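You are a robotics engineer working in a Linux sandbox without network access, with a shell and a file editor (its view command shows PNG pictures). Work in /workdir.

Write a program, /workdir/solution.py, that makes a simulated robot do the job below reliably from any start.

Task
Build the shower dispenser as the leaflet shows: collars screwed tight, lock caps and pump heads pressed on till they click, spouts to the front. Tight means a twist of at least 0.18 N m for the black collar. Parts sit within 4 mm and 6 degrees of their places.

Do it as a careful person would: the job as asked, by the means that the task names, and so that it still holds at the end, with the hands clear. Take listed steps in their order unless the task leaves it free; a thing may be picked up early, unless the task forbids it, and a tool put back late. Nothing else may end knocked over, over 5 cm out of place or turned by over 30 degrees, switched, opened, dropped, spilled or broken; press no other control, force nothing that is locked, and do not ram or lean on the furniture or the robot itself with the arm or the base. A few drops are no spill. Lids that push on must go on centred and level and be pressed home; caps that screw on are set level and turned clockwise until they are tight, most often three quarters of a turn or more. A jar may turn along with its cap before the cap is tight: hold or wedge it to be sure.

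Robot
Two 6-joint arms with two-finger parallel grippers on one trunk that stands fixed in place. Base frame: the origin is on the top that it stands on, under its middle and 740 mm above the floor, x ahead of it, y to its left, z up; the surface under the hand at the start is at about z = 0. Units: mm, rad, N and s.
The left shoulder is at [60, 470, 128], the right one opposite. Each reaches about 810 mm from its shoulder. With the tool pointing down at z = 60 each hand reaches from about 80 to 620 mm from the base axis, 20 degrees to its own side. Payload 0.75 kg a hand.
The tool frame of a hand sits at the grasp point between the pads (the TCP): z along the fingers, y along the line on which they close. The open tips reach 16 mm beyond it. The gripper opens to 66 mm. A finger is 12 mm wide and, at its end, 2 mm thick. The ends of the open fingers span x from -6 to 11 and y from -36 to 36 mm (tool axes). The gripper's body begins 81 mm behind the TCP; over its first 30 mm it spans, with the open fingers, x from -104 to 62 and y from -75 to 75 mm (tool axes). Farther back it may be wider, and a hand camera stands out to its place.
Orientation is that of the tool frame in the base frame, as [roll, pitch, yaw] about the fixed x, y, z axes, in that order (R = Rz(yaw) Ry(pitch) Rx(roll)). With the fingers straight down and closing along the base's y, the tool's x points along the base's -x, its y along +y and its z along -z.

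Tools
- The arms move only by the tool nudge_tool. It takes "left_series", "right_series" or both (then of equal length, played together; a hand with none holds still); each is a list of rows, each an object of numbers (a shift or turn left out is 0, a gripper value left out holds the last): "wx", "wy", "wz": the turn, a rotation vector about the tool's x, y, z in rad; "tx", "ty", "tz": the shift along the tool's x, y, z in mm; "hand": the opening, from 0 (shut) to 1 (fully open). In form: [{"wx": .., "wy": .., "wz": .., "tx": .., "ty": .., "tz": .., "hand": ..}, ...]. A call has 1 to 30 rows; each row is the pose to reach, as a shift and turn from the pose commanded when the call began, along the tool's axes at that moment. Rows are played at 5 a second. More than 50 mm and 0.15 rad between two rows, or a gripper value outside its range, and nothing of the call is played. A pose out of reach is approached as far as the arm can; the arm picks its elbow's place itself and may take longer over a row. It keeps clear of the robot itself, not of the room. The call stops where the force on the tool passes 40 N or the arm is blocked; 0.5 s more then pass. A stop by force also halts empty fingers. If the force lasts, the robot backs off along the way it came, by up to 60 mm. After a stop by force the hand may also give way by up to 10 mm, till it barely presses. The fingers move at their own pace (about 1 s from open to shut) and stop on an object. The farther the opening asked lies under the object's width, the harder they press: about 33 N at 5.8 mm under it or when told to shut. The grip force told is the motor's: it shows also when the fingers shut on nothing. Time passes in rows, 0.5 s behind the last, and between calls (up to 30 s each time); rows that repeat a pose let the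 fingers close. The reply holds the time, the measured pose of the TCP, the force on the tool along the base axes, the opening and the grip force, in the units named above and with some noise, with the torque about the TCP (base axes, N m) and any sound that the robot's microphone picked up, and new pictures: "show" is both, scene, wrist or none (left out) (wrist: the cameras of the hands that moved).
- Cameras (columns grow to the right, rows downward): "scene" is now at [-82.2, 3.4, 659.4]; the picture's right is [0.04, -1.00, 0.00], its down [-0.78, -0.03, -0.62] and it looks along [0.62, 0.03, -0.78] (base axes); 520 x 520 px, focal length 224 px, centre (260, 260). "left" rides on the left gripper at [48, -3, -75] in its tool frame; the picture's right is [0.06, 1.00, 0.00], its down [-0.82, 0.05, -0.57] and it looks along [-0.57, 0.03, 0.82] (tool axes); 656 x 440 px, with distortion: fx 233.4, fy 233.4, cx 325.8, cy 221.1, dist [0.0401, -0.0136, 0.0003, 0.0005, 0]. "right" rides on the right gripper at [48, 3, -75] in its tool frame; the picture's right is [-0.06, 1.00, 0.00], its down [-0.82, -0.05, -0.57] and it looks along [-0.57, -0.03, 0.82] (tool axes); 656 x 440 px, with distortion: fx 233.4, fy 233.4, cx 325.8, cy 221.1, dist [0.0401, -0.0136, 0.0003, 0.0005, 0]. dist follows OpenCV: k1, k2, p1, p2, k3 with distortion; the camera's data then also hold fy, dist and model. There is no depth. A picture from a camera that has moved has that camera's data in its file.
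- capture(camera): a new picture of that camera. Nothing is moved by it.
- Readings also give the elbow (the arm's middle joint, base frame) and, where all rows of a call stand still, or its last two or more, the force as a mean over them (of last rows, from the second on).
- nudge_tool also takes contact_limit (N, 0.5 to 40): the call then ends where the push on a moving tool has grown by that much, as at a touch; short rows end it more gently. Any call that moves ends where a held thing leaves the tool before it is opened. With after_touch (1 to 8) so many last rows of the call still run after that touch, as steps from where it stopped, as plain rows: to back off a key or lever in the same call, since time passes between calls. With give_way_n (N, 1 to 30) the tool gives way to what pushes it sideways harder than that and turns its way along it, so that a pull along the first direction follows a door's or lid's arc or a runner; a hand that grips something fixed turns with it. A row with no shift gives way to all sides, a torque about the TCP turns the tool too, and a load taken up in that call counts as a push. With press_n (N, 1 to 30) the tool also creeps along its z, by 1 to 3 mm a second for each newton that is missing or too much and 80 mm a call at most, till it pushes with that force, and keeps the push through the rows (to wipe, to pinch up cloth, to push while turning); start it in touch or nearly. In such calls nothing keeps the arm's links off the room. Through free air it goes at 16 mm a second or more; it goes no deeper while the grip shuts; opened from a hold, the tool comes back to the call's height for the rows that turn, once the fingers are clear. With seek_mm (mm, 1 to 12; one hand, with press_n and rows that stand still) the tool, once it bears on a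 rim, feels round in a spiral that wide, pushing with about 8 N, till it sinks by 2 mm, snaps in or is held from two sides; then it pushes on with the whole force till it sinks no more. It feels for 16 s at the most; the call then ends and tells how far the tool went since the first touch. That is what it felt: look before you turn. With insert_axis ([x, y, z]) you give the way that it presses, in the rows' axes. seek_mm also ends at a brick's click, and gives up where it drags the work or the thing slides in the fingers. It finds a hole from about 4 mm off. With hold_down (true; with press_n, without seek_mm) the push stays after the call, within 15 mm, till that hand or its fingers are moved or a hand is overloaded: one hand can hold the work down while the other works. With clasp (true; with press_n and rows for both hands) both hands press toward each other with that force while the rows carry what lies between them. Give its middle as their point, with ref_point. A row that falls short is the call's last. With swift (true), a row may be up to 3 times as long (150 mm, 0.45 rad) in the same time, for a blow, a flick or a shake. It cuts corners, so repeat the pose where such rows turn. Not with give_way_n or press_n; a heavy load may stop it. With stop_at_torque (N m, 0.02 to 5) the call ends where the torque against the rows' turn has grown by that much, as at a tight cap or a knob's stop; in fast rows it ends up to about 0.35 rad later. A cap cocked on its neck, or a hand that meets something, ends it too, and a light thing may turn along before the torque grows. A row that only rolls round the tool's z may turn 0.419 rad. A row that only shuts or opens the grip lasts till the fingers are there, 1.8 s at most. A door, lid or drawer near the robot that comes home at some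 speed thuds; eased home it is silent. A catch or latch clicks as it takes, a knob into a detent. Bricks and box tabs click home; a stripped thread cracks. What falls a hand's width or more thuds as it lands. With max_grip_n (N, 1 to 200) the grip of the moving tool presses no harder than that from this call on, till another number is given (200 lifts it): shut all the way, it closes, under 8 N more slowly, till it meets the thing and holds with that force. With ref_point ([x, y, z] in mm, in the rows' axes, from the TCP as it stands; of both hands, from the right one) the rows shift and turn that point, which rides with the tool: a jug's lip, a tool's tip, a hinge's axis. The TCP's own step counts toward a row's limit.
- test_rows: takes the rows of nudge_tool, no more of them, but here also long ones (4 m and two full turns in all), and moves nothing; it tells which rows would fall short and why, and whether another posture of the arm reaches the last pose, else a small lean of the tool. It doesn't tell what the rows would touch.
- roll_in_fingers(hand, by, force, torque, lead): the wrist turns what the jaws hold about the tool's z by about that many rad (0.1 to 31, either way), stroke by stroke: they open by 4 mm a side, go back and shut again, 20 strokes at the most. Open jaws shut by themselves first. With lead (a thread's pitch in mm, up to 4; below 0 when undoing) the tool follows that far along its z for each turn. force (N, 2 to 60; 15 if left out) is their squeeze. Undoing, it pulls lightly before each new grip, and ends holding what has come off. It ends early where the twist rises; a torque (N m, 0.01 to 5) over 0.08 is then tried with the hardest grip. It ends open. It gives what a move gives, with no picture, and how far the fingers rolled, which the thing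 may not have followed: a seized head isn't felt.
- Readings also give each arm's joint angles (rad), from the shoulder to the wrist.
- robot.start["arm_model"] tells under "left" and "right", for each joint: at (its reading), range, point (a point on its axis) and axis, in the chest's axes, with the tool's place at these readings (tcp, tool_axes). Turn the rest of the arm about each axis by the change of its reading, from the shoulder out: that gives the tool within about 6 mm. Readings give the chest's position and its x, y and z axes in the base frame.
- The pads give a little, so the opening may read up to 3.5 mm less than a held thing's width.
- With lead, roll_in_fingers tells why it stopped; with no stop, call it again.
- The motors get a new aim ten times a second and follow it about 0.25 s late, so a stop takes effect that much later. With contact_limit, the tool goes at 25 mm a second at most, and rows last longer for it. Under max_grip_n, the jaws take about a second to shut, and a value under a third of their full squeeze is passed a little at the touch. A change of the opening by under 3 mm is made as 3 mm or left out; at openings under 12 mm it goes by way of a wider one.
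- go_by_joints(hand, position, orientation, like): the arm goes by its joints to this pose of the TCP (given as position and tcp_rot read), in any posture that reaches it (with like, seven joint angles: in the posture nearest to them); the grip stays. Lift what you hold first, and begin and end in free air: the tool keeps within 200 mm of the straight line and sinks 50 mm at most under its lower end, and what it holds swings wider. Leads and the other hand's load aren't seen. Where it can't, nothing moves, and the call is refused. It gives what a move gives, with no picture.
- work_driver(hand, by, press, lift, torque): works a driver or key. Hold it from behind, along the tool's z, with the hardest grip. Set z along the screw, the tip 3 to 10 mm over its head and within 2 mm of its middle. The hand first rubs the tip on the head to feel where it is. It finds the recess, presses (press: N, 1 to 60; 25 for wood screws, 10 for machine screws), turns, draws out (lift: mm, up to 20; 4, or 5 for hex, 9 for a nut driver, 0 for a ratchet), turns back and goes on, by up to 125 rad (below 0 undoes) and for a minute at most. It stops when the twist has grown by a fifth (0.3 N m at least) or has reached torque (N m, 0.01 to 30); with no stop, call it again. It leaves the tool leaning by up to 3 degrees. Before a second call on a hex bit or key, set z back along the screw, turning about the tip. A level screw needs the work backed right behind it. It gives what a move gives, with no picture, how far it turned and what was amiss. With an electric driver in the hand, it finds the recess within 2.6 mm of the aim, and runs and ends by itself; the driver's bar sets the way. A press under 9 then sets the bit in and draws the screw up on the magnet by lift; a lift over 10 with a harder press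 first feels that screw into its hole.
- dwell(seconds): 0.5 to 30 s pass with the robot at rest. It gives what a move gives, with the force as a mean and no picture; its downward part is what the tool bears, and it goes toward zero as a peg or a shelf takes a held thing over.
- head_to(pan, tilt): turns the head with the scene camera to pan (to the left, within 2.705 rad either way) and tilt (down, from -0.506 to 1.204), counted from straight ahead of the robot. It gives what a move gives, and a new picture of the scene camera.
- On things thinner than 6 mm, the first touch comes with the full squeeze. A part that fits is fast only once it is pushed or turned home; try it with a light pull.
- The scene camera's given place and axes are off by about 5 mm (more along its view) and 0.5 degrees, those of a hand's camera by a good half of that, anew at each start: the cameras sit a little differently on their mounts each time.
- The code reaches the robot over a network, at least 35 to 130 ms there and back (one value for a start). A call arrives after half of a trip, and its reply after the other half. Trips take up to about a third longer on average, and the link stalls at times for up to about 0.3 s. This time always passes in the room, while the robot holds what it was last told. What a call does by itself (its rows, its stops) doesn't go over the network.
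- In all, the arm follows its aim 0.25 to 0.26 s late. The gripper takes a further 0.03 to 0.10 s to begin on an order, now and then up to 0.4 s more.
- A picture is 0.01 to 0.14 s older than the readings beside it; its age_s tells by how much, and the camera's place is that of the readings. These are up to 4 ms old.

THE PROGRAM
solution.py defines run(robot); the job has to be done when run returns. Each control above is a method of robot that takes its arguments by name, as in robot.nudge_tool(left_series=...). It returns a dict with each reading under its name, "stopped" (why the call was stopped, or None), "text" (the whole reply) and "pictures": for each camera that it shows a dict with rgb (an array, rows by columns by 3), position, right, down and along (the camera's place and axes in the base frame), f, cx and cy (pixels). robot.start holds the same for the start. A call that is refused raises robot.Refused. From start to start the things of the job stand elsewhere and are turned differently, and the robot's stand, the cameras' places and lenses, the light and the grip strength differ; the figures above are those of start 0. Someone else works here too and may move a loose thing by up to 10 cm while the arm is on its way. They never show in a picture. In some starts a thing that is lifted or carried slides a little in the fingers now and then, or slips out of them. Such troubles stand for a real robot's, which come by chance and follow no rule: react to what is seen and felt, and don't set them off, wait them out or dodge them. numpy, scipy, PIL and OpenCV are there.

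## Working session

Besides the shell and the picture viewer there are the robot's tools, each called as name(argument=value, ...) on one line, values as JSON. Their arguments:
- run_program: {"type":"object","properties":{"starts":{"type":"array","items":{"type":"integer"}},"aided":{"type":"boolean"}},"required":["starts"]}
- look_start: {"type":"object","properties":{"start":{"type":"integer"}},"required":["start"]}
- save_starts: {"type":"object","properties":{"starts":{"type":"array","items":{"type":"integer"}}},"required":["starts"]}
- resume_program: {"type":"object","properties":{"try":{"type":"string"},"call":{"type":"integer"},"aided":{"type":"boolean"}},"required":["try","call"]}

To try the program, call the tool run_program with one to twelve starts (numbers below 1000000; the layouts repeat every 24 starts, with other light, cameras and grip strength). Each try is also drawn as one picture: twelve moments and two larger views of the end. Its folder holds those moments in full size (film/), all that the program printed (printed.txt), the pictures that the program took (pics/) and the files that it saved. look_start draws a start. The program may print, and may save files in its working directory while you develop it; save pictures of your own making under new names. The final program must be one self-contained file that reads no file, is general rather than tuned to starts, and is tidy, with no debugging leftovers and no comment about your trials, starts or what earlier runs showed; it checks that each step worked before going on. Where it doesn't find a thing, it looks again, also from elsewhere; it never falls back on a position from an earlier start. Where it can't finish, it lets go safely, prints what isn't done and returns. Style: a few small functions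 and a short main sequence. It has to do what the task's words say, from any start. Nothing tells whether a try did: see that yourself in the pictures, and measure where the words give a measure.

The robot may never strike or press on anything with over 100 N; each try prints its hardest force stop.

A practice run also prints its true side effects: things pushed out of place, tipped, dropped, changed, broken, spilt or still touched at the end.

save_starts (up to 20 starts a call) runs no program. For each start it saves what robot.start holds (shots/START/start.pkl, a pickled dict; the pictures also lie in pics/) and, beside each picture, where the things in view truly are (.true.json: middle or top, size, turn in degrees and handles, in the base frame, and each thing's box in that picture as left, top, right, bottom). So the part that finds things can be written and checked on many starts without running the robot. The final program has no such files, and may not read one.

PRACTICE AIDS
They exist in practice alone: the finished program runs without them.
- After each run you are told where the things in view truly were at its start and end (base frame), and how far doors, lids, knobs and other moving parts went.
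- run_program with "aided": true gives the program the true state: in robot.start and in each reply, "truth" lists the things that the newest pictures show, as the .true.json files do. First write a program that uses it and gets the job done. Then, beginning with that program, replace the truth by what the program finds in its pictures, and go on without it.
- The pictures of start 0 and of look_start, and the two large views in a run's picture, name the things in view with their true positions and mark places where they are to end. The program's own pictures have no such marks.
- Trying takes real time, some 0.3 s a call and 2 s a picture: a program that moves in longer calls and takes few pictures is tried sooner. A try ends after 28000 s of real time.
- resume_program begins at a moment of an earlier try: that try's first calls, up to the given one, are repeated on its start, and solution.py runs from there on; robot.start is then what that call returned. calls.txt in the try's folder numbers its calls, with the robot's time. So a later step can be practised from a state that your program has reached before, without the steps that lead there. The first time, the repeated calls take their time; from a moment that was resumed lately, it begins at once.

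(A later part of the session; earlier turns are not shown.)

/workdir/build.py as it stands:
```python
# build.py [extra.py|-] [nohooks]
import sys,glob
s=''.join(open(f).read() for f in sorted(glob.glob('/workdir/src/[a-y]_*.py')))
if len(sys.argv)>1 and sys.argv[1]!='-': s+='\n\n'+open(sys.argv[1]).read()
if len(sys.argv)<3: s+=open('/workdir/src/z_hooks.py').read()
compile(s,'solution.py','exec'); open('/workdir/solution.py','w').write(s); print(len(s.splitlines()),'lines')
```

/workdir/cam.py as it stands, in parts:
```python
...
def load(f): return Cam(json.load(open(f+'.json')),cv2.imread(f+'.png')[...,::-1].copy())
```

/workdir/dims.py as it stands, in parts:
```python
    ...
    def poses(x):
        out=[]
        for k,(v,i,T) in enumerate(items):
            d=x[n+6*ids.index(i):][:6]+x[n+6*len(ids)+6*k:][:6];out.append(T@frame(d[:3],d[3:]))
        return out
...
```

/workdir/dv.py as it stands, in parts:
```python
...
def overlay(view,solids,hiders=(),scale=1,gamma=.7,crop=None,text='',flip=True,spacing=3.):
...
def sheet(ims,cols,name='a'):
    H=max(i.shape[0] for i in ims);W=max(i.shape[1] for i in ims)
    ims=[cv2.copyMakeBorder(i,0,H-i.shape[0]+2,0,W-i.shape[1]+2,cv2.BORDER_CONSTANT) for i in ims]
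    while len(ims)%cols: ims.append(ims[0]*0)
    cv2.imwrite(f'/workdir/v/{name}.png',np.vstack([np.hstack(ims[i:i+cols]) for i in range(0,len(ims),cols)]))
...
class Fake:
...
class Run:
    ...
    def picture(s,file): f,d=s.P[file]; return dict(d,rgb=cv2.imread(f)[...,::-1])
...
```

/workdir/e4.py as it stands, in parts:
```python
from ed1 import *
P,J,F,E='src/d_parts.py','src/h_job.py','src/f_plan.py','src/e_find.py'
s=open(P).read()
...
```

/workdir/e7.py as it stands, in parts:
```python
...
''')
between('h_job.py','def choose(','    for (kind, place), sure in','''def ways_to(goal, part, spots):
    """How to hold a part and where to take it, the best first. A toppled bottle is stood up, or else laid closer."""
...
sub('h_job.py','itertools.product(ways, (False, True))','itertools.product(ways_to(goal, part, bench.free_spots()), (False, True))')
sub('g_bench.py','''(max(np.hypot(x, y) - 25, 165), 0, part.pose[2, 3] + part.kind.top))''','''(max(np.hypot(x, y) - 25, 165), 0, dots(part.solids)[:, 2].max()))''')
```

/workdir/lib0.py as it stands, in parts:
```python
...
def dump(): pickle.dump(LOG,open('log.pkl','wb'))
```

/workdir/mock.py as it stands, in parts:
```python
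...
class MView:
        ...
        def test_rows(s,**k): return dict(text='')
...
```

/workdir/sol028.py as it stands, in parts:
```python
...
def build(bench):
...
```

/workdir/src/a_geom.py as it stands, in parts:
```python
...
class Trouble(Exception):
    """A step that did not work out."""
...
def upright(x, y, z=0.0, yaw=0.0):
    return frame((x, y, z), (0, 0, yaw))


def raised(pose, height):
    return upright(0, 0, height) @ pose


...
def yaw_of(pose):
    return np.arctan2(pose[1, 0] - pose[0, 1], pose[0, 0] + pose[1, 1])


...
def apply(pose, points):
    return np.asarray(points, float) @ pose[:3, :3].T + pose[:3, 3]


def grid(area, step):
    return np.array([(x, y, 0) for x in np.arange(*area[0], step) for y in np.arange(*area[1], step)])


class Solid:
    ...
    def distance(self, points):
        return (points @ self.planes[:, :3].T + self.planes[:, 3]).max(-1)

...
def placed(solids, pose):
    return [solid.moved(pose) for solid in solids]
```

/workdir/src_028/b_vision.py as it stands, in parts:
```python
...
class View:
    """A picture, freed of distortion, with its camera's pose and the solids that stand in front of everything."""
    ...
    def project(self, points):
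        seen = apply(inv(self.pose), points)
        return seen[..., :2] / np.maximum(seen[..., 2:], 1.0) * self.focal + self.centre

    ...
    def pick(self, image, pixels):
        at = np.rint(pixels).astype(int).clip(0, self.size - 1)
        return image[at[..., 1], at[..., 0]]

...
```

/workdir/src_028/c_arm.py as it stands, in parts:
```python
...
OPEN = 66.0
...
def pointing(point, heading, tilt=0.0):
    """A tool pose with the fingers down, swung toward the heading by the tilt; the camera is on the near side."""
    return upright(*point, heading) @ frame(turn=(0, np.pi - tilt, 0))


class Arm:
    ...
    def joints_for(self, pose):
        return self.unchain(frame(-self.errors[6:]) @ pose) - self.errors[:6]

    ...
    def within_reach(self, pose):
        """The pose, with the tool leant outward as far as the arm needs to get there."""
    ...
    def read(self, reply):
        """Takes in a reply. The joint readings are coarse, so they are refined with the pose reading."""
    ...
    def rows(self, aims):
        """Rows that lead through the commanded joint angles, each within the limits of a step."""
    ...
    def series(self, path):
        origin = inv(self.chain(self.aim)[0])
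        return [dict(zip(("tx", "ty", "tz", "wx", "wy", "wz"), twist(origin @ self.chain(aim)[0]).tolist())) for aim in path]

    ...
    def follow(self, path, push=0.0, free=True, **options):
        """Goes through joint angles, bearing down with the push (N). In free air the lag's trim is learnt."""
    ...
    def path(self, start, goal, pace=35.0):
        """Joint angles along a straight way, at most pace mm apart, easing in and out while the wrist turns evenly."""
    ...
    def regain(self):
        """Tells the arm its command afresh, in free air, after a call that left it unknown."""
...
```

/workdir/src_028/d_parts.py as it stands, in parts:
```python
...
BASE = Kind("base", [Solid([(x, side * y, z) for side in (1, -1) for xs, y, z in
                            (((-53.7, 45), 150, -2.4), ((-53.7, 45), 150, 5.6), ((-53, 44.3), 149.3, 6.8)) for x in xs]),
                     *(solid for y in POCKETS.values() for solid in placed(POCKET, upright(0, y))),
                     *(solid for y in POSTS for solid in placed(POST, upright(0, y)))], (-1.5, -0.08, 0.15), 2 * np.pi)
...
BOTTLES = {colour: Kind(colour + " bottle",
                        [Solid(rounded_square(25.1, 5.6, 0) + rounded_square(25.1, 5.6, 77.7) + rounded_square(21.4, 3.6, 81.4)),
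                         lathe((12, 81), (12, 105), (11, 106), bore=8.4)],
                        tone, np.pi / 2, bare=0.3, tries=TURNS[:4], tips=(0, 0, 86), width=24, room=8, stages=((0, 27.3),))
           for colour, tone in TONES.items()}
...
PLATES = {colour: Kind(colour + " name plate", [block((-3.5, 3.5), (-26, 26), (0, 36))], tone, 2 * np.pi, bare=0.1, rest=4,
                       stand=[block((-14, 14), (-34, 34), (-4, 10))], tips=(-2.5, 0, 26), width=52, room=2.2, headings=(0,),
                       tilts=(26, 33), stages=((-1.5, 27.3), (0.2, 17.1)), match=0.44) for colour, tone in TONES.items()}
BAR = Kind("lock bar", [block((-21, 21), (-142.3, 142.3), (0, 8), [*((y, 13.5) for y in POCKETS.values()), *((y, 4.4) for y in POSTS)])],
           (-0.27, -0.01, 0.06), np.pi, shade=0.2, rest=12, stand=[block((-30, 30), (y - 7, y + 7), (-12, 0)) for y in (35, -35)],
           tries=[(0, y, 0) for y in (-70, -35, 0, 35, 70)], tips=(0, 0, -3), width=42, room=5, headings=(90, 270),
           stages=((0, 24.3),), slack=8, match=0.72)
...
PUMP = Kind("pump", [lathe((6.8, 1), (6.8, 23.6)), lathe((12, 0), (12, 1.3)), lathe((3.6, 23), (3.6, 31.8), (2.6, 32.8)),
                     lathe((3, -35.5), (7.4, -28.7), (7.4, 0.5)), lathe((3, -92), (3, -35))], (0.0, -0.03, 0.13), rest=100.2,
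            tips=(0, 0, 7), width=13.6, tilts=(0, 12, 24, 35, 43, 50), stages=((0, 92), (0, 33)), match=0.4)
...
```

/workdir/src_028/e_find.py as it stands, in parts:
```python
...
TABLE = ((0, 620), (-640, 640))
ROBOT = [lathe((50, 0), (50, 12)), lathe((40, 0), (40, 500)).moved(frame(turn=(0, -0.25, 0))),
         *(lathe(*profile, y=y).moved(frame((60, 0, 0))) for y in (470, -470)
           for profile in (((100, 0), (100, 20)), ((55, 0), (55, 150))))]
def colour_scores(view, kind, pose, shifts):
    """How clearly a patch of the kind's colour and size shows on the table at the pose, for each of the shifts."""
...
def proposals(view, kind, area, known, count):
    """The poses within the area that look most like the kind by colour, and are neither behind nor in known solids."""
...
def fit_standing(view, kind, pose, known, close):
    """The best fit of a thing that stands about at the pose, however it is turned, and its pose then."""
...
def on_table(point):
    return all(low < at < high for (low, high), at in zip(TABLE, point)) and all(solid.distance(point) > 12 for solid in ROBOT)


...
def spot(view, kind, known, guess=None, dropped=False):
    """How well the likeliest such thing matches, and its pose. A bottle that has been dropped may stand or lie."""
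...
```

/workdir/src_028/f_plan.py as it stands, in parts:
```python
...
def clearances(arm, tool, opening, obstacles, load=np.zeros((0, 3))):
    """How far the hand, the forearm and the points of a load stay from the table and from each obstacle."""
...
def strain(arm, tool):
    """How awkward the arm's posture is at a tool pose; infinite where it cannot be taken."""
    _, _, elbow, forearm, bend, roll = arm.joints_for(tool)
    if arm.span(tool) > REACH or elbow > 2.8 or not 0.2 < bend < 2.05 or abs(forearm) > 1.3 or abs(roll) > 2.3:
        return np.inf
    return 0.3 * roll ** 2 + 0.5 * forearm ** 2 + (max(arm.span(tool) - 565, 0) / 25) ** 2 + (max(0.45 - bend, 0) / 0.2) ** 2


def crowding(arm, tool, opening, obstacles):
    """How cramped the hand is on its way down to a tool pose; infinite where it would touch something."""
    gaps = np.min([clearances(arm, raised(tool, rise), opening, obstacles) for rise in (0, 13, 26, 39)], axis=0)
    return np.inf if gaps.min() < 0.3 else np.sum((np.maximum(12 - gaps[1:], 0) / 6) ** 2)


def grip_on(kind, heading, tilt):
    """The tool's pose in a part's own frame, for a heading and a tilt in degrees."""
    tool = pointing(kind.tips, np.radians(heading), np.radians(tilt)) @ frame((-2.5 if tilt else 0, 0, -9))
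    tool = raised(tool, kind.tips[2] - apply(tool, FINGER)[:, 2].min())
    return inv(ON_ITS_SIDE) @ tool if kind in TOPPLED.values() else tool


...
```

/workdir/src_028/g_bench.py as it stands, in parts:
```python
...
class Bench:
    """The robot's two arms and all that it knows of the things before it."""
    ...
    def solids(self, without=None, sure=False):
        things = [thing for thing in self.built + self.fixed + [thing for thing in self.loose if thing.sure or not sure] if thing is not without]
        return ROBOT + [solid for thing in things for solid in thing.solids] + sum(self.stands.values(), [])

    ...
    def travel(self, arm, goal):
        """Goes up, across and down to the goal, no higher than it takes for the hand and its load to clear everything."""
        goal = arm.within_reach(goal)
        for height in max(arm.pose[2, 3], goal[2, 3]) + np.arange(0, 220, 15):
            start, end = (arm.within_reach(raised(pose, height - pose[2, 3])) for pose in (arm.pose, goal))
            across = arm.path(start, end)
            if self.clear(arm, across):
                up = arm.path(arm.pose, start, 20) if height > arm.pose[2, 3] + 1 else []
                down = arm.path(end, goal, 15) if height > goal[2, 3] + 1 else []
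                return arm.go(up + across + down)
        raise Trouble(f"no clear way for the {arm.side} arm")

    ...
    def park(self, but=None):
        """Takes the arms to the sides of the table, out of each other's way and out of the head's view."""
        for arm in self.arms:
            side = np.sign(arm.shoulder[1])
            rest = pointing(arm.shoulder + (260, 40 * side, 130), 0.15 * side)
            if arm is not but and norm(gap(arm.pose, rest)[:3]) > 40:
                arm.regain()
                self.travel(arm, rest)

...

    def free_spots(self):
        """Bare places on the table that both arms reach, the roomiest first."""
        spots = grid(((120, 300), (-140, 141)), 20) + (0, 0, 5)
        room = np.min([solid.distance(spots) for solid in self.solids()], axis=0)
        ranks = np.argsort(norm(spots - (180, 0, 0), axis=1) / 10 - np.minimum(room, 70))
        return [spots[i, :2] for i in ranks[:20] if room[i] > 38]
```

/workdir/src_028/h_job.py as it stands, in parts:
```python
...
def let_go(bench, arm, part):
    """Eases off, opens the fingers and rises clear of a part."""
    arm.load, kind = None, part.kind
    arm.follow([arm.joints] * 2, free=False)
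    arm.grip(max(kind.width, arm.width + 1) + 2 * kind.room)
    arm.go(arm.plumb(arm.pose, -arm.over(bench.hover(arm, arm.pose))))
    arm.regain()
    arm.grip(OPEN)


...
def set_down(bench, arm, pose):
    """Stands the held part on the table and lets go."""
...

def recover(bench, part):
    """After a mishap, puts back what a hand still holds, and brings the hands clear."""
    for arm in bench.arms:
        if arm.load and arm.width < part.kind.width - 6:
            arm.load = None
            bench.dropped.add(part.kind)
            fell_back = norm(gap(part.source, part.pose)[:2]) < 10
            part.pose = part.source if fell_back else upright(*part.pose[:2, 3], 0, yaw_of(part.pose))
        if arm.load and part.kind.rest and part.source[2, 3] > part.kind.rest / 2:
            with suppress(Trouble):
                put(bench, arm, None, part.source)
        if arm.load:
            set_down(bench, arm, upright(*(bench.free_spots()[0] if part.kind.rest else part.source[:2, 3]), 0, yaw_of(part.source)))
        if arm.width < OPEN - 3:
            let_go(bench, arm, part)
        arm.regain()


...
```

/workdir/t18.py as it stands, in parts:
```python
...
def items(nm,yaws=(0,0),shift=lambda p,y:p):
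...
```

```bash
cd /workdir && ./lg 030_start149 "purple name|SET_DOWN|REACH|TROUBLE" 190 999 12 150; cat > solution.py <<'E'
def run(robot):
    s = robot.start
    print(s.get("stopped"), [l for l in s["text"].splitlines() if "reach" in l or "stop" in l or "heard" in l])
    print({k: v for k, v in s.items() if k.startswith("left_")})
E
```

```text
[209 459] LOCATE TROUBLE the purple name plate is not where it was seen
[211 462] LOCATE TROUBLE the purple name plate is not where it was seen
[214 468] LOCATE purple name plate (223.0 285.6 5.0 | 0.0 0.1 1.0) [(126, 0.7)]
[217 475] LOCATE purple name plate (225.3 264.0 3.9 | 0.0 0.0 -0.2) [(127, 0.63), (128, 0.64)]
[219 482] LOCATE purple name plate (224.7 264.3 4.3 | 0.0 0.0 -0.4) [(129, 0.63), (130, 0.63), (131, 0.52), (132, 0.63)]
[226 495] TAKE purple name plate left-relay tilt 26 cost 7.6 w 50.7
[232 507] LINE_UP purple name plate z 8.5 bias [0. 0. 0.] miss (-0.0 -1.2 0.1 | 0.1 0.0 0.0)
[238 517] SET_DOWN 
[243 538] LOCATE purple name plate (118.4 -58.7 -0.1 | 0.0 0.0 -0.1) [(140, 0.63), (141, 0.64), (142, 1.0)]
[250 549] TAKE purple name plate right tilt 26 cost 10.3 w 50.7
[259 564] LINE_UP purple name plate z 31.8 bias [0. 0. 0.] miss (-0.1 1.3 -0.1 | -0.0 0.2 0.1)
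[266 573] LINE_UP purple name plate z 21.6 bias [0. 0. 0.] miss (0.3 1.6 0.1 | 0.2 -0.2 0.0)
```

resume_program(try="029_start149", call=226)

```text
start 149: the program ran to its end; ended at 523 s after 0 calls; force stops 0; side effects: hk disp plate is still touched; hk disp plate does not stay where it was left; picture: runs/031_start149/film.png
truly, at the start (base frame, mm): green dispenser bottle middle [89.0, -63.0, 53.0], turned -141.0 degrees; green name plate middle [219.0, 188.0, 22.0], turned -90.0 degrees; dip tube pump middle [334.0, -294.0, 71.0], turned -90.0 degrees; orange dispenser bottle middle [292.0, 398.0, 53.0], turned 157.0 degrees; orange name plate middle [219.0, 312.0, 22.0], turned -90.0 degrees; dip tube pump middle [334.0, -350.0, 71.0], turned -90.0 degrees; purple dispenser bottle middle [292.0, 228.0, 53.0], turned -68.0 degrees; purple name plate middle [219.0, 250.0, 22.0], turned -90.0 degrees; dip tube pump middle [334.0, -406.0, 71.0], turned -90.0 degrees; lock bar middle [139.0, 240.0, 16.0], turned -90.0 degrees; black collar middle [261.0, -253.0, 9.0], turned -88.0 degrees; pump head middle [188.0, -294.0, 11.0], turned -51.0 degrees; black collar middle [271.0, -310.0, 9.0], turned -101.0 degrees; pump head middle [37.0, -273.0, 11.0], turned -103.0 degrees; black collar middle [269.0, -414.0, 9.0], turned -106.0 degrees; pump head middle [193.0, -429.0, 11.0], turned -94.0 degrees
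truly, at the end (base frame, mm): green dispenser bottle middle [234.0, 29.0, 59.0], turned 180.0 degrees; green name plate middle [199.0, 30.0, 24.0], turned -90.0 degrees; dip tube pump middle [334.0, -294.0, 71.0], turned -90.0 degrees; orange dispenser bottle middle [234.0, -50.0, 59.0], turned 89.0 degrees; orange name plate middle [200.0, -51.0, 24.0], turned -90.0 degrees; dip tube pump middle [334.0, -350.0, 71.0], turned -90.0 degrees; purple dispenser bottle middle [234.0, -130.0, 59.0], turned -92.0 degrees; dip tube pump middle [334.0, -406.0, 71.0], turned -90.0 degrees; lock bar middle [139.0, 240.0, 16.0], turned -90.0 degrees; black collar middle [261.0, -253.0, 9.0], turned -88.0 degrees; pump head middle [188.0, -294.0, 11.0], turned -51.0 degrees; black collar middle [271.0, -310.0, 9.0], turned -101.0 degrees; pump head middle [37.0, -273.0, 11.0], turned -103.0 degrees; black collar middle [269.0, -414.0, 9.0], turned -106.0 degrees; pump head middle [193.0, -429.0, 11.0], turned -94.0 degrees; red lock cap middle [59.0, -181.0, 9.0], turned -57.0 degrees
None ["left hand out of reach, approached as far as the arm can: row 13 (row 13: the arm would meet the robot's body; short by 10.0 mm and 0.0 rad)"]
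{'left_position': [112.8, -74.4, 114.8], 'left_tcp_rot': [-3.131, 0.611, -3.124], 'left_force': [-0.6, -3.7, 4.8], 'left_ft_torque': [0.17, -0.09, 0.13], 'left_width': 50.7, 'left_grip_force': 32.7, 'left_joint angles': [1.682, 0.756, 0.0, 0.906, -0.606, 1.56, 1.728], 'left_elbow': [32.1, 223.0, 306.0]}
```

```bash
cd /workdir && cat > x6.py <<'E'
def run(robot):
    import pickle, re
    b = Bench(robot); out = []; rng = np.random.default_rng(1)
    L, R = b.arms
    print(robot.test_rows(right_series=R.series(R.path(R.pose, pointing((130, -80, 110), 0.5))[::-3][:20][::-1]))["text"][:400])
    L.regain(); L.follow(L.path(L.pose, pointing((200, 100, 220), 0))); b.park()
    while len(out) < 260:
        a = b.arms[len(out) % 2]; s = np.sign(a.shoulder[1])
        bear = rng.uniform(-0.9, 1.4) * s; z = rng.uniform(15, 220); tilt = rng.choice([0, 12, 26, 35, 45]); head = rng.uniform(-1.6, 0.6) * s
        if rng.random() < .4: head = 0.0
        try: poses = [a.within_reach(pointing((r * np.cos(bear), r * np.sin(bear), z), head, np.radians(tilt))) for r in np.arange(230, 55, -8)]
        except Trouble: continue
        if max(strain(a, p) for p in poses[:12]) == np.inf: continue
        lead = a.path(a.pose, poses[0])[::-1][::4][:8][::-1]
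        try: t = robot.test_rows(**{a.side + "_series": a.series(lead + [a.joints_for(p) for p in poses])})["text"]
        except robot.Refused as e: t = "refused " + str(e)
        out.append((a.side, len(lead), poses, t))
    pickle.dump((out, {k: v for k, v in robot.start.items() if k != "pictures"}), open("probe.pkl", "wb"))
E
python3 build.py x6.py nohooks; tail -3 solution.py | cut -c1-100
```

```text
1522 lines
        except robot.Refused as e: t = "refused " + str(e)
        out.append((a.side, len(lead), poses, t))
    pickle.dump((out, {k: v for k, v in robot.start.items() if k != "pictures"}), open("probe.pkl", 
```

resume_program(try="029_start149", call=226)

```text
start 149: the program ran to its end; ended at 558 s after 264 calls; force stops 0; side effects: hk disp plate is still touched; picture: runs/032_start149/film.png
truly, at the start (base frame, mm): green dispenser bottle middle [89.0, -63.0, 53.0], turned -141.0 degrees; green name plate middle [219.0, 188.0, 22.0], turned -90.0 degrees; dip tube pump middle [334.0, -294.0, 71.0], turned -90.0 degrees; orange dispenser bottle middle [292.0, 398.0, 53.0], turned 157.0 degrees; orange name plate middle [219.0, 312.0, 22.0], turned -90.0 degrees; dip tube pump middle [334.0, -350.0, 71.0], turned -90.0 degrees; purple dispenser bottle middle [292.0, 228.0, 53.0], turned -68.0 degrees; purple name plate middle [219.0, 250.0, 22.0], turned -90.0 degrees; dip tube pump middle [334.0, -406.0, 71.0], turned -90.0 degrees; lock bar middle [139.0, 240.0, 16.0], turned -90.0 degrees; black collar middle [261.0, -253.0, 9.0], turned -88.0 degrees; pump head middle [188.0, -294.0, 11.0], turned -51.0 degrees; black collar middle [271.0, -310.0, 9.0], turned -101.0 degrees; pump head middle [37.0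, -273.0, 11.0], turned -103.0 degrees; black collar middle [269.0, -414.0, 9.0], turned -106.0 degrees; pump head middle [193.0, -429.0, 11.0], turned -94.0 degrees
truly, at the end (base frame, mm): green dispenser bottle middle [234.0, 29.0, 59.0], turned 180.0 degrees; green name plate middle [199.0, 30.0, 24.0], turned -90.0 degrees; dip tube pump middle [334.0, -294.0, 71.0], turned -90.0 degrees; orange dispenser bottle middle [234.0, -50.0, 59.0], turned 89.0 degrees; orange name plate middle [200.0, -51.0, 24.0], turned -90.0 degrees; dip tube pump middle [334.0, -350.0, 71.0], turned -90.0 degrees; purple dispenser bottle middle [234.0, -130.0, 59.0], turned -92.0 degrees; purple name plate middle [318.0, 506.0, 231.0], turned -82.0 degrees; dip tube pump middle [334.0, -406.0, 71.0], turned -90.0 degrees; lock bar middle [139.0, 240.0, 16.0], turned -90.0 degrees; black collar middle [261.0, -253.0, 9.0], turned -88.0 degrees; pump head middle [188.0, -294.0, 11.0], turned -51.0 degrees; black collar middle [271.0, -310.0, 9.0], turned -101.0 degrees; pump head middle [37.0, -273.0, 11.0], turned -103.0 degrees; black collar middle [269.0, -414.0, 9.0], turned -106.0 degrees; pump head middle [193.0, -429.0, 11.0], turned -94.0 degrees
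right hand would fall short: row 7, 8 (row 7: the arm would meet the other arm; short by 42.0 mm and 0.0 rad; no clear posture reaches the last pose from here; it does with the tool turned by [-0.244, 0.454, 0.0] rad about the base axes)
```

```bash
cd /workdir && export OMP_NUM_THREADS=1 OPENBLAS_NUM_THREADS=1; cat > t102.py <<'E'
from dv import *
import re
out,start=pickle.load(open('runs/032_start149/probe.pkl','rb')); start['pictures']={}
b=Bench(Fake(start)); rows=[]
for side,nl,poses,t in out:
    a=b.arms[side=='right']; m=re.search(r"\(row (\d+): ([^;]*)",t); k=int(m.group(1))-1-nl if m else len(poses)
    why=m.group(2) if m else 'ok'
    if k<1 or (m and 'body' not in why): rows.append((side,why,None)); continue
    c=lambda p: clearances(a,p,51,ROBOT[1:2])[1]
    rows.append((side,why,c(poses[k-1]),c(poses[k]) if m else None,poses[k-1],k))
print(Counter((r[1],r[2] is None) for r in rows))
B=[r for r in rows if r[2] is not None and r[3] is not None]
x=np.array([(r[2],r[3],r[4][2,3]) for r in B]); print('first refused clearance pct',np.percentile(x[:,1],[0,10,25,50,75,90,97,100]).round())
for lo,hi in((0,60),(60,110),(110,160),(160,230)):
    s=x[(x[:,2]>lo)&(x[:,2]<=hi)]; print(lo,hi,len(s),np.percentile(s[:,1],[0,25,50,75,100]).round())
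print('ok to the end',np.percentile([r[2] for r in rows if r[1]=='ok'],[0,25,50,75,100]).round())
a=b.arms[0]; print('failing pose',clearances(a,a.pose,51,ROBOT[1:2]))
for r in sorted(B,key=lambda r:-r[3])[:6]: print(r[0],round(r[3]),r[4][:3,3].round(),r[4][:3,2].round(2),r[4][:3,1].round(2))
E
python3 t102.py
```

```text
Counter({("the arm would meet the robot's body", False): 168, ('ok', False): 89, ("the arm would meet the robot's body", True): 3})
first refused clearance pct [-52. -36. -31. -23. -15.  -8.  -4.   5.]
0 60 49 [-30. -24. -17.  -8.   5.]
60 110 45 [-40. -25. -21. -11.  -1.]
110 160 39 [-40. -35. -30. -22. -11.]
160 230 35 [-52. -37. -35. -28. -17.]
ok to the end [-32. -16.  -6.   3.  22.]
failing pose [96.29 -8.28]
right 5 [ 68. -76.  28.] [ 0.31  0.48 -0.82] [-0.84  0.55  0.  ]
right -1 [ 58. -39.  91.] [ 0.  0. -1.] [-0.35  0.93  0.  ]
right -2 [86.  1. 64.] [ 0.03  0.57 -0.82] [-1.    0.05  0.  ]
right -3 [ 69. -75.  42.] [ 0.31  0.31 -0.9 ] [-0.7   0.71  0.  ]
left -4 [ 64. -69.  53.] [ 0.21  0.   -0.98] [0. 1. 0.]
left -4 [50. 80. 26.] [ 0.  0. -1.] [-0.19  0.98  0.  ]
```

```bash
cd /workdir && export OMP_NUM_THREADS=1 OPENBLAS_NUM_THREADS=1; cat > t103.py <<'E'
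from dv import *
out,start=pickle.load(open('runs/032_start149/probe.pkl','rb')); start['pictures']={}
b=Bench(Fake(start)); K=PLATES['purple']
print('y   ',*['%9d'%y for y in range(-120,121,40)])
for tilt in (26,33):
  for x in (120,140,160,180,200):
    row=[]
    for y in range(-120,121,40):
        t=upright(x,y)@grip_on(K,0,tilt)
        row.append('%4s/%-4s'%tuple('%d'%min(clearances(a,raised(t,r),56,ROBOT[1:2])[1] for r in (0,40)) if strain(a,t)+strain(a,raised(t,K.lift))<np.inf else '-' for a in b.arms))
    print(tilt,x,*row)
E
python3 t103.py; grep -o "[a-zA-Z]*[0-9]*:[0-9]*>[-0-9,]*" mock.log | sed 's/[0-9]*:[0-9]*//' | sort | uniq -c | tr '\n' ' '
```

```text
y         -120       -80       -40         0        40        80       120
26 120    -/36      6/22     -3/-3     -7/-7     -3/-3     22/6      36/-   
26 140    -/52     23/36     14/14     11/11     14/14     36/23     52/-   
26 160    -/70     40/50     33/33     30/30     33/33     50/40     70/-   
26 180    -/88     57/67     52/52     50/50     52/52     67/57     88/-   
26 200    -/106    73/83     71/71     69/69     71/71     83/73    106/-   
33 120    -/25    -15/8     -19/-14   -27/-27   -14/-19     8/-15    25/-   
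33 140    -/40      1/26     -1/2      -7/-7      2/-1     26/1      40/-   
33 160    -/57     19/40     16/19     11/11     19/16     40/19     57/-   
33 180    -/75     36/56     34/38     30/30     38/34     56/36     75/-   
33 200    -/93     52/72     52/56     49/50     56/52     72/53     93/-   
      1 boL>140,0       1 boL>140,80       1 coR>180,0       1 coR>180,20      22 heR>180,0       1 plL>120,-60       8 plL>140,0       3 plL>180,0 
```

```bash
cd /workdir && export OMP_NUM_THREADS=1 OPENBLAS_NUM_THREADS=1; cat > e10.py <<'E'
from ed1 import *
def rep(f,a,b):
    s=open('src/'+f).read(); assert s.count(a)==1,(f,a); open('src/'+f,'w').write(s.replace(a,b))
s=open('src/g_bench.py').read(); a=s.index('    def free_spots')
open('src/g_bench.py','w').write(s[:a]+'''    def free_spots(self, middle=(180, 0)):
        """Bare places around a point, by default one that both arms reach. The roomiest come first; the trunk gets a wide berth."""
        spots = grid(((-60, 120), (-140, 141)), 20) + (*middle, 5)
        room = np.min([solid.distance(spots) for solid in self.solids()], axis=0)
        ranks = np.argsort(norm(spots - (*middle, 0), axis=1) / 10 - np.minimum(room, np.minimum(norm(spots, axis=1) - 110, 70)))
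        return [spots[i, :2] for i in ranks if room[i] > 38 and on_table(spots[i])][:20]
''')
rep('g_bench.py','''clear everything."""
        goal = arm.within_reach(goal)
''','''clear everything."""
        arm.regain()
        goal = arm.within_reach(goal)
''')
rep('g_bench.py','''                arm.regain()
                self.travel(arm, rest)''','''                self.travel(arm, rest)''')
rep('h_job.py','''def recover(bench, part):''','''def put_back(bench, arm):
    """Takes the held part back. One that came out of a narrow slot, or misses its stand, goes onto the table nearby."""
    part, source = arm.load, arm.load.source

    def effort(place):
        tool = place @ inv(arm.held)
        return strain(arm, tool) + crowding(arm, tool, part.kind.opening, bench.solids(part))

    if part.kind in (PUMP, BAR):
        with suppress(Trouble):
            return put(bench, arm, None, source)
    nearby = [upright(x, y, 0, yaw_of(source)) for x, y in bench.free_spots(source[:2, 3]) if part.kind.rest]
    set_down(bench, arm, min(nearby, key=effort, default=source))


def recover(bench, part):''')
s=open('src/h_job.py').read(); a=s.index("        if arm.load and part.kind.rest and part.source"); b=s.index("        if arm.width < OPEN - 3:")
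open('src/h_job.py','w').write(s[:a]+"        if arm.load:\n            put_back(bench, arm)\n"+s[b:])
E
python3 e10.py && cat > x7.py <<'E'
# fault injection: the first carry of each kind is broken off over its place
_put, _DONE = put, set()
def put(bench, arm, host, offset):
    part = arm.load
    if host is None or part.kind in _DONE or part.kind in (BOTTLES["green"], BOTTLES["orange"]):
        return _put(bench, arm, host, offset)
    _DONE.add(part.kind)
    bench.travel(arm, raised(host.pose @ offset, part.kind.lift) @ inv(arm.held))
    arm.aim, arm.lost = arm.joints, True
    raise Trouble("injected")
E
python3 build.py x7.py; time python3 mock.py > mock.log 2>&1; grep -c '!!' mock.log; wc -l < mock.log; grep -o "[a-zA-Z]*[0-9]*:[0-9]*>[-0-9,]*" mock.log | sed 's/[0-9]*:[0-9]*//' | sort | uniq -c | tr '\n' ' '
```

```text
1642 lines
0
24
      2 boL>140,120       1 coR>180,0       1 coR>180,20      22 heR>180,0       1 plL>140,-60       2 plL>140,120       2 plL>160,-60       2 plL>180,-40       4 plL>180,-80       3 plL>180,0 real	5m26.935s
user	10m37.828s
sys	0m5.451s
```

```bash
cd /workdir && export OMP_NUM_THREADS=1 OPENBLAS_NUM_THREADS=1; python3 - <<'E'
s=open('src/g_bench.py').read()
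a='''        ranks = np.argsort(norm(spots - (*middle, 0), axis=1) / 10 - np.minimum(room, np.minimum(norm(spots, axis=1) - 110, 70)))
'''
b='''        ease = np.minimum(room, norm(spots, axis=1) - 110).clip(max=55)
        ranks = np.argsort((norm(spots - (*middle, 0), axis=1) / 25) ** 2 - ease)
'''
assert a in s; open('src/g_bench.py','w').write(s.replace(a,b))
E
python3 build.py x7.py; python3 mock.py > mock.log 2>&1; grep -c '!!' mock.log; wc -l < mock.log; grep -o "[a-zA-Z]*[0-9]*:[0-9]*>[-0-9,]*" mock.log | sed 's/[0-9]*:[0-9]*//' | sort | uniq -c | tr '\n' ' '
```

```text
1643 lines
0
24
      1 boL>160,40       1 boL>160,80       2 coR>180,0      22 heR>180,0       1 plL>140,-60       6 plL>160,40       2 plL>180,-20       3 plL>180,0 
```

run_program(starts=[173,170,178,169], aided=true)

```text
start 173: the program ran to its end; ended at 2584 s after 1405 calls; force stops 0; side effects: none; picture: runs/033_start173/film.png
truly, at the start (base frame, mm): green dispenser bottle middle [89.0, -63.0, 53.0], turned -141.0 degrees; green name plate middle [219.0, 188.0, 22.0], turned -90.0 degrees; dip tube pump middle [334.0, -294.0, 71.0], turned -90.0 degrees; orange dispenser bottle middle [292.0, 399.0, 53.0], turned 157.0 degrees; orange name plate middle [219.0, 312.0, 22.0], turned -90.0 degrees; dip tube pump middle [334.0, -350.0, 71.0], turned -90.0 degrees; purple dispenser bottle middle [292.0, 229.0, 53.0], turned -68.0 degrees; purple name plate middle [219.0, 250.0, 22.0], turned -90.0 degrees; dip tube pump middle [334.0, -406.0, 71.0], turned -90.0 degrees; lock bar middle [139.0, 240.0, 16.0], turned -90.0 degrees; black collar middle [261.0, -253.0, 9.0], turned -88.0 degrees; pump head middle [188.0, -294.0, 11.0], turned -51.0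 degrees; black collar middle [271.0, -310.0, 9.0], turned -100.0 degrees; pump head middle [37.0, -273.0, 11.0], turned -103.0 degrees; black collar middle [269.0, -414.0, 9.0], turned -106.0 degrees; pump head middle [193.0, -429.0, 11.0], turned -94.0 degrees
truly, at the end (base frame, mm): green dispenser bottle middle [235.0, 29.0, 59.0], turned -180.0 degrees; green name plate middle [200.0, 30.0, 24.0], turned -89.0 degrees; dip tube pump middle [235.0, 29.0, 82.0], turned -91.0 degrees; orange dispenser bottle middle [235.0, -51.0, 59.0], turned 90.0 degrees; orange name plate middle [200.0, -51.0, 24.0], turned -89.0 degrees; dip tube pump middle [235.0, -50.0, 82.0], turned -55.0 degrees; purple dispenser bottle middle [235.0, -130.0, 59.0], turned -90.0 degrees; purple name plate middle [199.0, -130.0, 24.0], turned -89.0 degrees; dip tube pump middle [234.0, -131.0, 82.0], turned -51.0 degrees; lock bar middle [234.0, -51.0, 91.0], turned -90.0 degrees; black collar middle [235.0, 29.0, 109.0], turned 4.0 degrees; pump head middle [224.0, 29.0, 146.0], turned -90.0 degrees; black collar middle [235.0, -51.0, 109.0], turned -43.0 degrees; pump head middle [224.0, -50.0, 146.0], turned -89.0 degrees; black collar middle [235.0, -130.0, 109.0], turned -68.0 degrees; pump head middle [223.0, -131.0, 147.0], turned -89.0 degrees

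start 170: the program ran to its end; ended at 14 s after 7 calls; force stops 0; side effects: none; picture: runs/033_start170/film.png
truly, at the start (base frame, mm): green dispenser bottle middle [429.0, 227.0, 53.0], turned -21.0 degrees; green name plate middle [319.0, 38.0, 22.0], turned -90.0 degrees; dip tube pump middle [434.0, -444.0, 71.0], turned -90.0 degrees; orange dispenser bottle middle [506.0, 127.0, 53.0], turned 30.0 degrees; orange name plate middle [319.0, 162.0, 22.0], turned -90.0 degrees; dip tube pump middle [434.0, -500.0, 71.0], turned -90.0 degrees; purple dispenser bottle middle [164.0, 26.0, 53.0], turned -82.0 degrees; purple name plate middle [319.0, 100.0, 22.0], turned -90.0 degrees; dip tube pump middle [434.0, -556.0, 71.0], turned -90.0 degrees; lock bar middle [239.0, 90.0, 16.0], turned -90.0 degrees; black collar middle [366.0, -415.0, 9.0], turned -60.0 degrees; pump head middle [216.0, -335.0, 11.0], turned -74.0 degrees; black collar middle [367.0, -473.0, 9.0], turned -81.0 degrees; pump head middle [193.0, -490.0, 11.0], turned -107.0 degrees; black collar middle [350.0, -567.0, 9.0], turned -67.0 degrees; pump head middle [254.0, -593.0, 11.0], turned 6.0 degrees
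truly, at the end (base frame, mm): green dispenser bottle middle [429.0, 227.0, 53.0], turned -21.0 degrees; green name plate middle [319.0, 38.0, 22.0], turned -90.0 degrees; dip tube pump middle [434.0, -444.0, 71.0], turned -90.0 degrees; orange dispenser bottle middle [506.0, 127.0, 53.0], turned 30.0 degrees; orange name plate middle [319.0, 162.0, 22.0], turned -90.0 degrees; dip tube pump middle [434.0, -500.0, 71.0], turned -90.0 degrees; purple dispenser bottle middle [164.0, 26.0, 53.0], turned -82.0 degrees; purple name plate middle [319.0, 100.0, 22.0], turned -90.0 degrees; dip tube pump middle [434.0, -556.0, 71.0], turned -90.0 degrees; lock bar middle [239.0, 90.0, 16.0], turned -90.0 degrees; black collar middle [366.0, -415.0, 9.0], turned -60.0 degrees; pump head middle [216.0, -335.0, 11.0], turned -74.0 degrees; black collar middle [367.0, -473.0, 9.0], turned -81.0 degrees; pump head middle [193.0, -490.0, 11.0], turned -107.0 degrees; black collar middle [350.0, -567.0, 9.0], turned -67.0 degrees; pump head middle [254.0, -593.0, 11.0], turned 6.0 degrees
Not done: the dispenser's base is not found. Still to be fitted: 1 x green bottle, 1 x orange bottle, 1 x purple bottle, 3 x pump, 1 x lock bar, 1 x green name plate, 1 x orange name plate, 1 x purple name plate, 2 x lock cap, 3 x collar, 3 x pump head

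start 178: the program ran to its end; ended at 2717 s after 1412 calls; force stops 0; side effects: none; picture: runs/033_start178/film.png
truly, at the start (base frame, mm): green dispenser bottle middle [480.0, 370.0, 53.0], turned 90.0 degrees; green name plate middle [319.0, 138.0, 22.0], turned -90.0 degrees; dip tube pump middle [434.0, -344.0, 71.0], turned -90.0 degrees; orange dispenser bottle middle [188.0, -11.0, 53.0], turned 91.0 degrees; orange name plate middle [319.0, 262.0, 22.0], turned -90.0 degrees; dip tube pump middle [434.0, -400.0, 71.0], turned -90.0 degrees; purple dispenser bottle middle [438.0, 273.0, 53.0], turned 22.0 degrees; purple name plate middle [319.0, 200.0, 22.0], turned -90.0 degrees; dip tube pump middle [434.0, -456.0, 71.0], turned -90.0 degrees; lock bar middle [239.0, 190.0, 16.0], turned -90.0 degrees; black collar middle [320.0, -359.0, 9.0], turned -58.0 degrees; pump head middle [124.0, -245.0, 11.0], turned -93.0 degrees; black collar middle [377.0, -365.0, 9.0], turned -96.0 degrees; pump head middle [330.0, -288.0, 11.0], turned -101.0 degrees; black collar middle [342.0, -439.0, 9.0], turned -117.0 degrees; pump head middle [211.0, -404.0, 11.0], turned -75.0 degrees
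truly, at the end (base frame, mm): green dispenser bottle middle [333.0, -19.0, 59.0], turned 0.0 degrees; green name plate middle [299.0, -20.0, 24.0], turned -90.0 degrees; dip tube pump middle [333.0, -19.0, 82.0], turned -105.0 degrees; orange dispenser bottle middle [334.0, -100.0, 59.0], turned 89.0 degrees; orange name plate middle [300.0, -99.0, 24.0], turned -90.0 degrees; dip tube pump middle [334.0, -100.0, 82.0], turned -45.0 degrees; purple dispenser bottle middle [334.0, -179.0, 59.0], turned -90.0 degrees; purple name plate middle [300.0, -179.0, 24.0], turned -89.0 degrees; dip tube pump middle [333.0, -180.0, 82.0], turned -45.0 degrees; lock bar middle [333.0, -100.0, 91.0], turned -90.0 degrees; black collar middle [333.0, -19.0, 109.0], turned -11.0 degrees; pump head middle [323.0, -100.0, 147.0], turned -89.0 degrees; black collar middle [334.0, -100.0, 109.0], turned -71.0 degrees; pump head middle [323.0, -19.0, 147.0], turned -90.0 degrees; black collar middle [334.0, -179.0, 109.0], turned -98.0 degrees; pump head middle [323.0, -180.0, 147.0], turned -90.0 degrees

start 169: the program ran to its end; ended at 2325 s after 1309 calls; force stops 0; side effects: none; picture: runs/033_start169/film.png
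truly, at the start (base frame, mm): green dispenser bottle middle [566.0, 410.0, 53.0], turned 160.0 degrees; green name plate middle [319.0, 288.0, 22.0], turned -90.0 degrees; dip tube pump middle [434.0, -194.0, 71.0], turned -90.0 degrees; orange dispenser bottle middle [472.0, 196.0, 53.0], turned -82.0 degrees; orange name plate middle [319.0, 412.0, 22.0], turned -90.0 degrees; dip tube pump middle [434.0, -250.0, 71.0], turned -90.0 degrees; purple dispenser bottle middle [400.0, 420.0, 53.0], turned 151.0 degrees; purple name plate middle [319.0, 350.0, 22.0], turned -90.0 degrees; dip tube pump middle [434.0, -306.0, 71.0], turned -90.0 degrees; lock bar middle [239.0, 340.0, 16.0], turned -90.0 degrees; black collar middle [202.0, -138.0, 9.0], turned -31.0 degrees; pump head middle [132.0, -52.0, 11.0], turned -79.0 degrees; black collar middle [374.0, -234.0, 9.0], turned 18.0 degrees; pump head middle [218.0, -217.0, 11.0], turned -115.0 degrees; black collar middle [340.0, -336.0, 9.0], turned -160.0 degrees; pump head middle [160.0, -285.0, 11.0], turned 71.0 degrees
truly, at the end (base frame, mm): green dispenser bottle middle [334.0, 130.0, 59.0], turned 90.0 degrees; green name plate middle [299.0, 131.0, 24.0], turned -90.0 degrees; dip tube pump middle [334.0, 130.0, 82.0], turned -11.0 degrees; orange dispenser bottle middle [334.0, 50.0, 59.0], turned -91.0 degrees; orange name plate middle [300.0, 49.0, 24.0], turned -90.0 degrees; dip tube pump middle [334.0, 49.0, 82.0], turned -76.0 degrees; purple dispenser bottle middle [334.0, -31.0, 59.0], turned 90.0 degrees; purple name plate middle [299.0, -29.0, 24.0], turned -90.0 degrees; dip tube pump middle [335.0, -31.0, 82.0], turned -45.0 degrees; lock bar middle [333.0, 50.0, 91.0], turned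 -90.0 degrees; black collar middle [334.0, 130.0, 109.0], turned 16.0 degrees; pump head middle [323.0, 129.0, 146.0], turned -89.0 degrees; black collar middle [334.0, 50.0, 109.0], turned 47.0 degrees; pump head middle [323.0, 50.0, 146.0], turned -91.0 degrees; black collar middle [334.0, -31.0, 109.0], turned -142.0 degrees; pump head middle [324.0, -31.0, 146.0], turned -90.0 degrees
```

```bash
cd /workdir && export OMP_NUM_THREADS=1 OPENBLAS_NUM_THREADS=1; cat > t104.py <<'E'
from dv import *
R=Run('033_start170'); ims=[]
for f in R.P:
    if 'scene' in f and not f.startswith('000'):
        v=View(R.picture(f)); P=proposals(v,BASE,TABLE,ROBOT,6); T=upright(334,-200)
        print(f,'table',v.table,'tone at base',(v.pick(v.tones,v.project(apply(T,[(-45,0,6),(38,40,6),(0,110,6),(0,-110,6),(-45,100,6)])))-v.table).round(2).tolist(),'cs %.2f'%colour_scores(v,BASE,T,np.zeros((1,3)))[0])
        for p in P[:3]:
            fit,q=fit_standing(v,BASE,p,ROBOT,False); print('   ',p[:2,3],round(np.degrees(yaw_of(p))),'->',q[:3,3].round(),round(np.degrees(yaw_of(q))),'m %.2f n %d'%(fit.match,fit.count))
        m,q=spot(v,BASE,ROBOT); ims.append(overlay(v,placed(BASE.solids,q if q is not None else T),scale=2,crop=(200,130),flip=False,text='%s %.2f'%(f,m)))
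sheet(ims,3)
E
python3 t104.py; sed -n '/^class View/,/^def outline/p' src/b_vision.py
```

```text
005_scene table [ 4.92  0.24 -0.16] tone at base [[-0.8199999928474426, -0.23000000417232513, 0.17000000178813934], [-0.6499999761581421, -0.2199999988079071, 0.18000000715255737], [-1.0800000429153442, -0.23000000417232513, 0.1599999964237213], [-1.3799999952316284, -0.23000000417232513, 0.1899999976158142], [-0.7200000286102295, -0.23000000417232513, 0.15000000596046448]] cs 0.00
006_scene table [ 4.87  0.24 -0.17] tone at base [[-0.6899999976158142, -0.25999999046325684, 0.15000000596046448], [-1.0399999618530273, -0.25999999046325684, 0.11999999731779099], [-1.159999966621399, -0.25999999046325684, 0.17000000178813934], [-1.090000033378601, -0.3100000023841858, 0.18000000715255737], [-0.6499999761581421, -0.23000000417232513, 0.12999999523162842]] cs 0.00
007_scene table [ 4.87  0.25 -0.17] tone at base [[-0.7400000095367432, -0.23999999463558197, 0.12999999523162842], [-0.8799999952316284, -0.2800000011920929, 0.14000000059604645], [-1.0700000524520874, -0.30000001192092896, 0.10999999940395355], [-1.190000057220459, -0.25, 0.23000000417232513], [-0.7200000286102295, -0.2800000011920929, 0.18000000715255737]] cs 0.00
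class View:
    """A picture, freed of distortion, with its camera's pose and the solids that stand in front of everything."""

    def __init__(self, picture, pose=None, hiders=()):
        self.focal, self.centre = picture["f"], np.array([picture["cx"], picture["cy"]])
        lens = np.array([[self.focal, 0, self.centre[0]], [0, self.focal, self.centre[1]], [0, 0, 1]])
        rgb = np.asarray(picture["rgb"], np.float32)
        self.size = np.array(rgb.shape[1::-1])
        maps = cv2.initUndistortRectifyMap(lens, np.array(picture.get("dist", [0] * 5), float), None, lens,
                                           rgb.shape[1::-1], cv2.CV_32FC1)
        self.rgb = cv2.GaussianBlur(cv2.remap(rgb, *maps, cv2.INTER_CUBIC, borderMode=cv2.BORDER_REPLICATE), (0, 0), 0.6)
        self.grain = 0.6 + np.median(norm(self.rgb[2:] - self.rgb[:-2], axis=2))
        logs = np.log(self.rgb.clip(0) + 12)
        self.tones = logs[..., [1, 0, 2]] - logs[..., 1:2] * np.float32([0, 1, 1])
        if pose is None:
            axes = Rotation.from_matrix(np.array([picture[k] for k in ("right", "down", "along")]).T)
            pose = frame(picture["position"], axes.as_rotvec())
        self.picture, self.pose, self.hiders = picture, pose, list(hiders)
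        self.table, self.paints = self.table_tone(), {}

    def project(self, points):
        seen = apply(inv(self.pose), points)
        return seen[..., :2] / np.maximum(seen[..., 2:], 1.0) * self.focal + self.centre

    def inside(self, pixels, border=8):
        return ((pixels > border) & (pixels < self.size - border)).all(-1)

    def pick(self, image, pixels):
        at = np.rint(pixels).astype(int).clip(0, self.size - 1)
        return image[at[..., 1], at[..., 0]]

    def table_tone(self):
        """The tone of the brighter part of the picture's share that looks down."""
        pixels = grid(((8, self.size[0]), (8, self.size[1])), 12)[:, :2]
        rays = np.c_[(pixels - self.centre) / self.focal, np.ones(len(pixels))] @ self.pose[:3, :3].T
        tones = self.pick(self.tones, pixels[rays[:, 2] <= np.median(rays[:, 2])])
        return np.median(tones[tones[:, 0] >= np.percentile(tones[:, 0], 40)], axis=0)

    def paint(self, kind):
        """How well each pixel agrees with the kind's colour; None for grey and shiny kinds."""
        if kind not in self.paints:
            self.paints[kind] = likeness(self.tones - self.table, kind) if norm(kind.tone) > 0.7 else None
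        return self.paints[kind]

    @cached_property
    def ridges(self):
        """For each of eight directions, how clearly each pixel lies on an edge that faces that way."""
        dx, dy = (cv2.Sobel(self.rgb, cv2.CV_32F, *d, scale=0.25) for d in ((1, 0), (0, 1)))
        slopes = [norm(np.float32(np.cos(a)) * dx + np.float32(np.sin(a)) * dy, axis=2) for a in np.arange(8) * np.pi / 8]
        return np.array([cv2.GaussianBlur((s - slopes[k - 4]).clip(0) / (s + np.float32(5 * self.grain)), (0, 0), 1.2)
                         for k, s in enumerate(slopes)])


def likeness(contrast, kind):
    """How well colour contrasts agree with the kind's, from 0 to 1."""
    weights = np.float32([kind.shade, 1, 1])
    contrast, tone = contrast * weights, np.float32(kind.tone) * weights
    amount = np.maximum(contrast @ tone / (tone @ tone), 1e-3)
    aside = norm(contrast - amount[..., None] * tone, axis=-1) / (0.04 + 0.3 * norm(contrast, axis=-1))
    return np.exp(-aside ** 2 - 1.5 * np.log(amount) ** 2)


def outline(view, solids, hiders, near=None, spacing=3.0):
```

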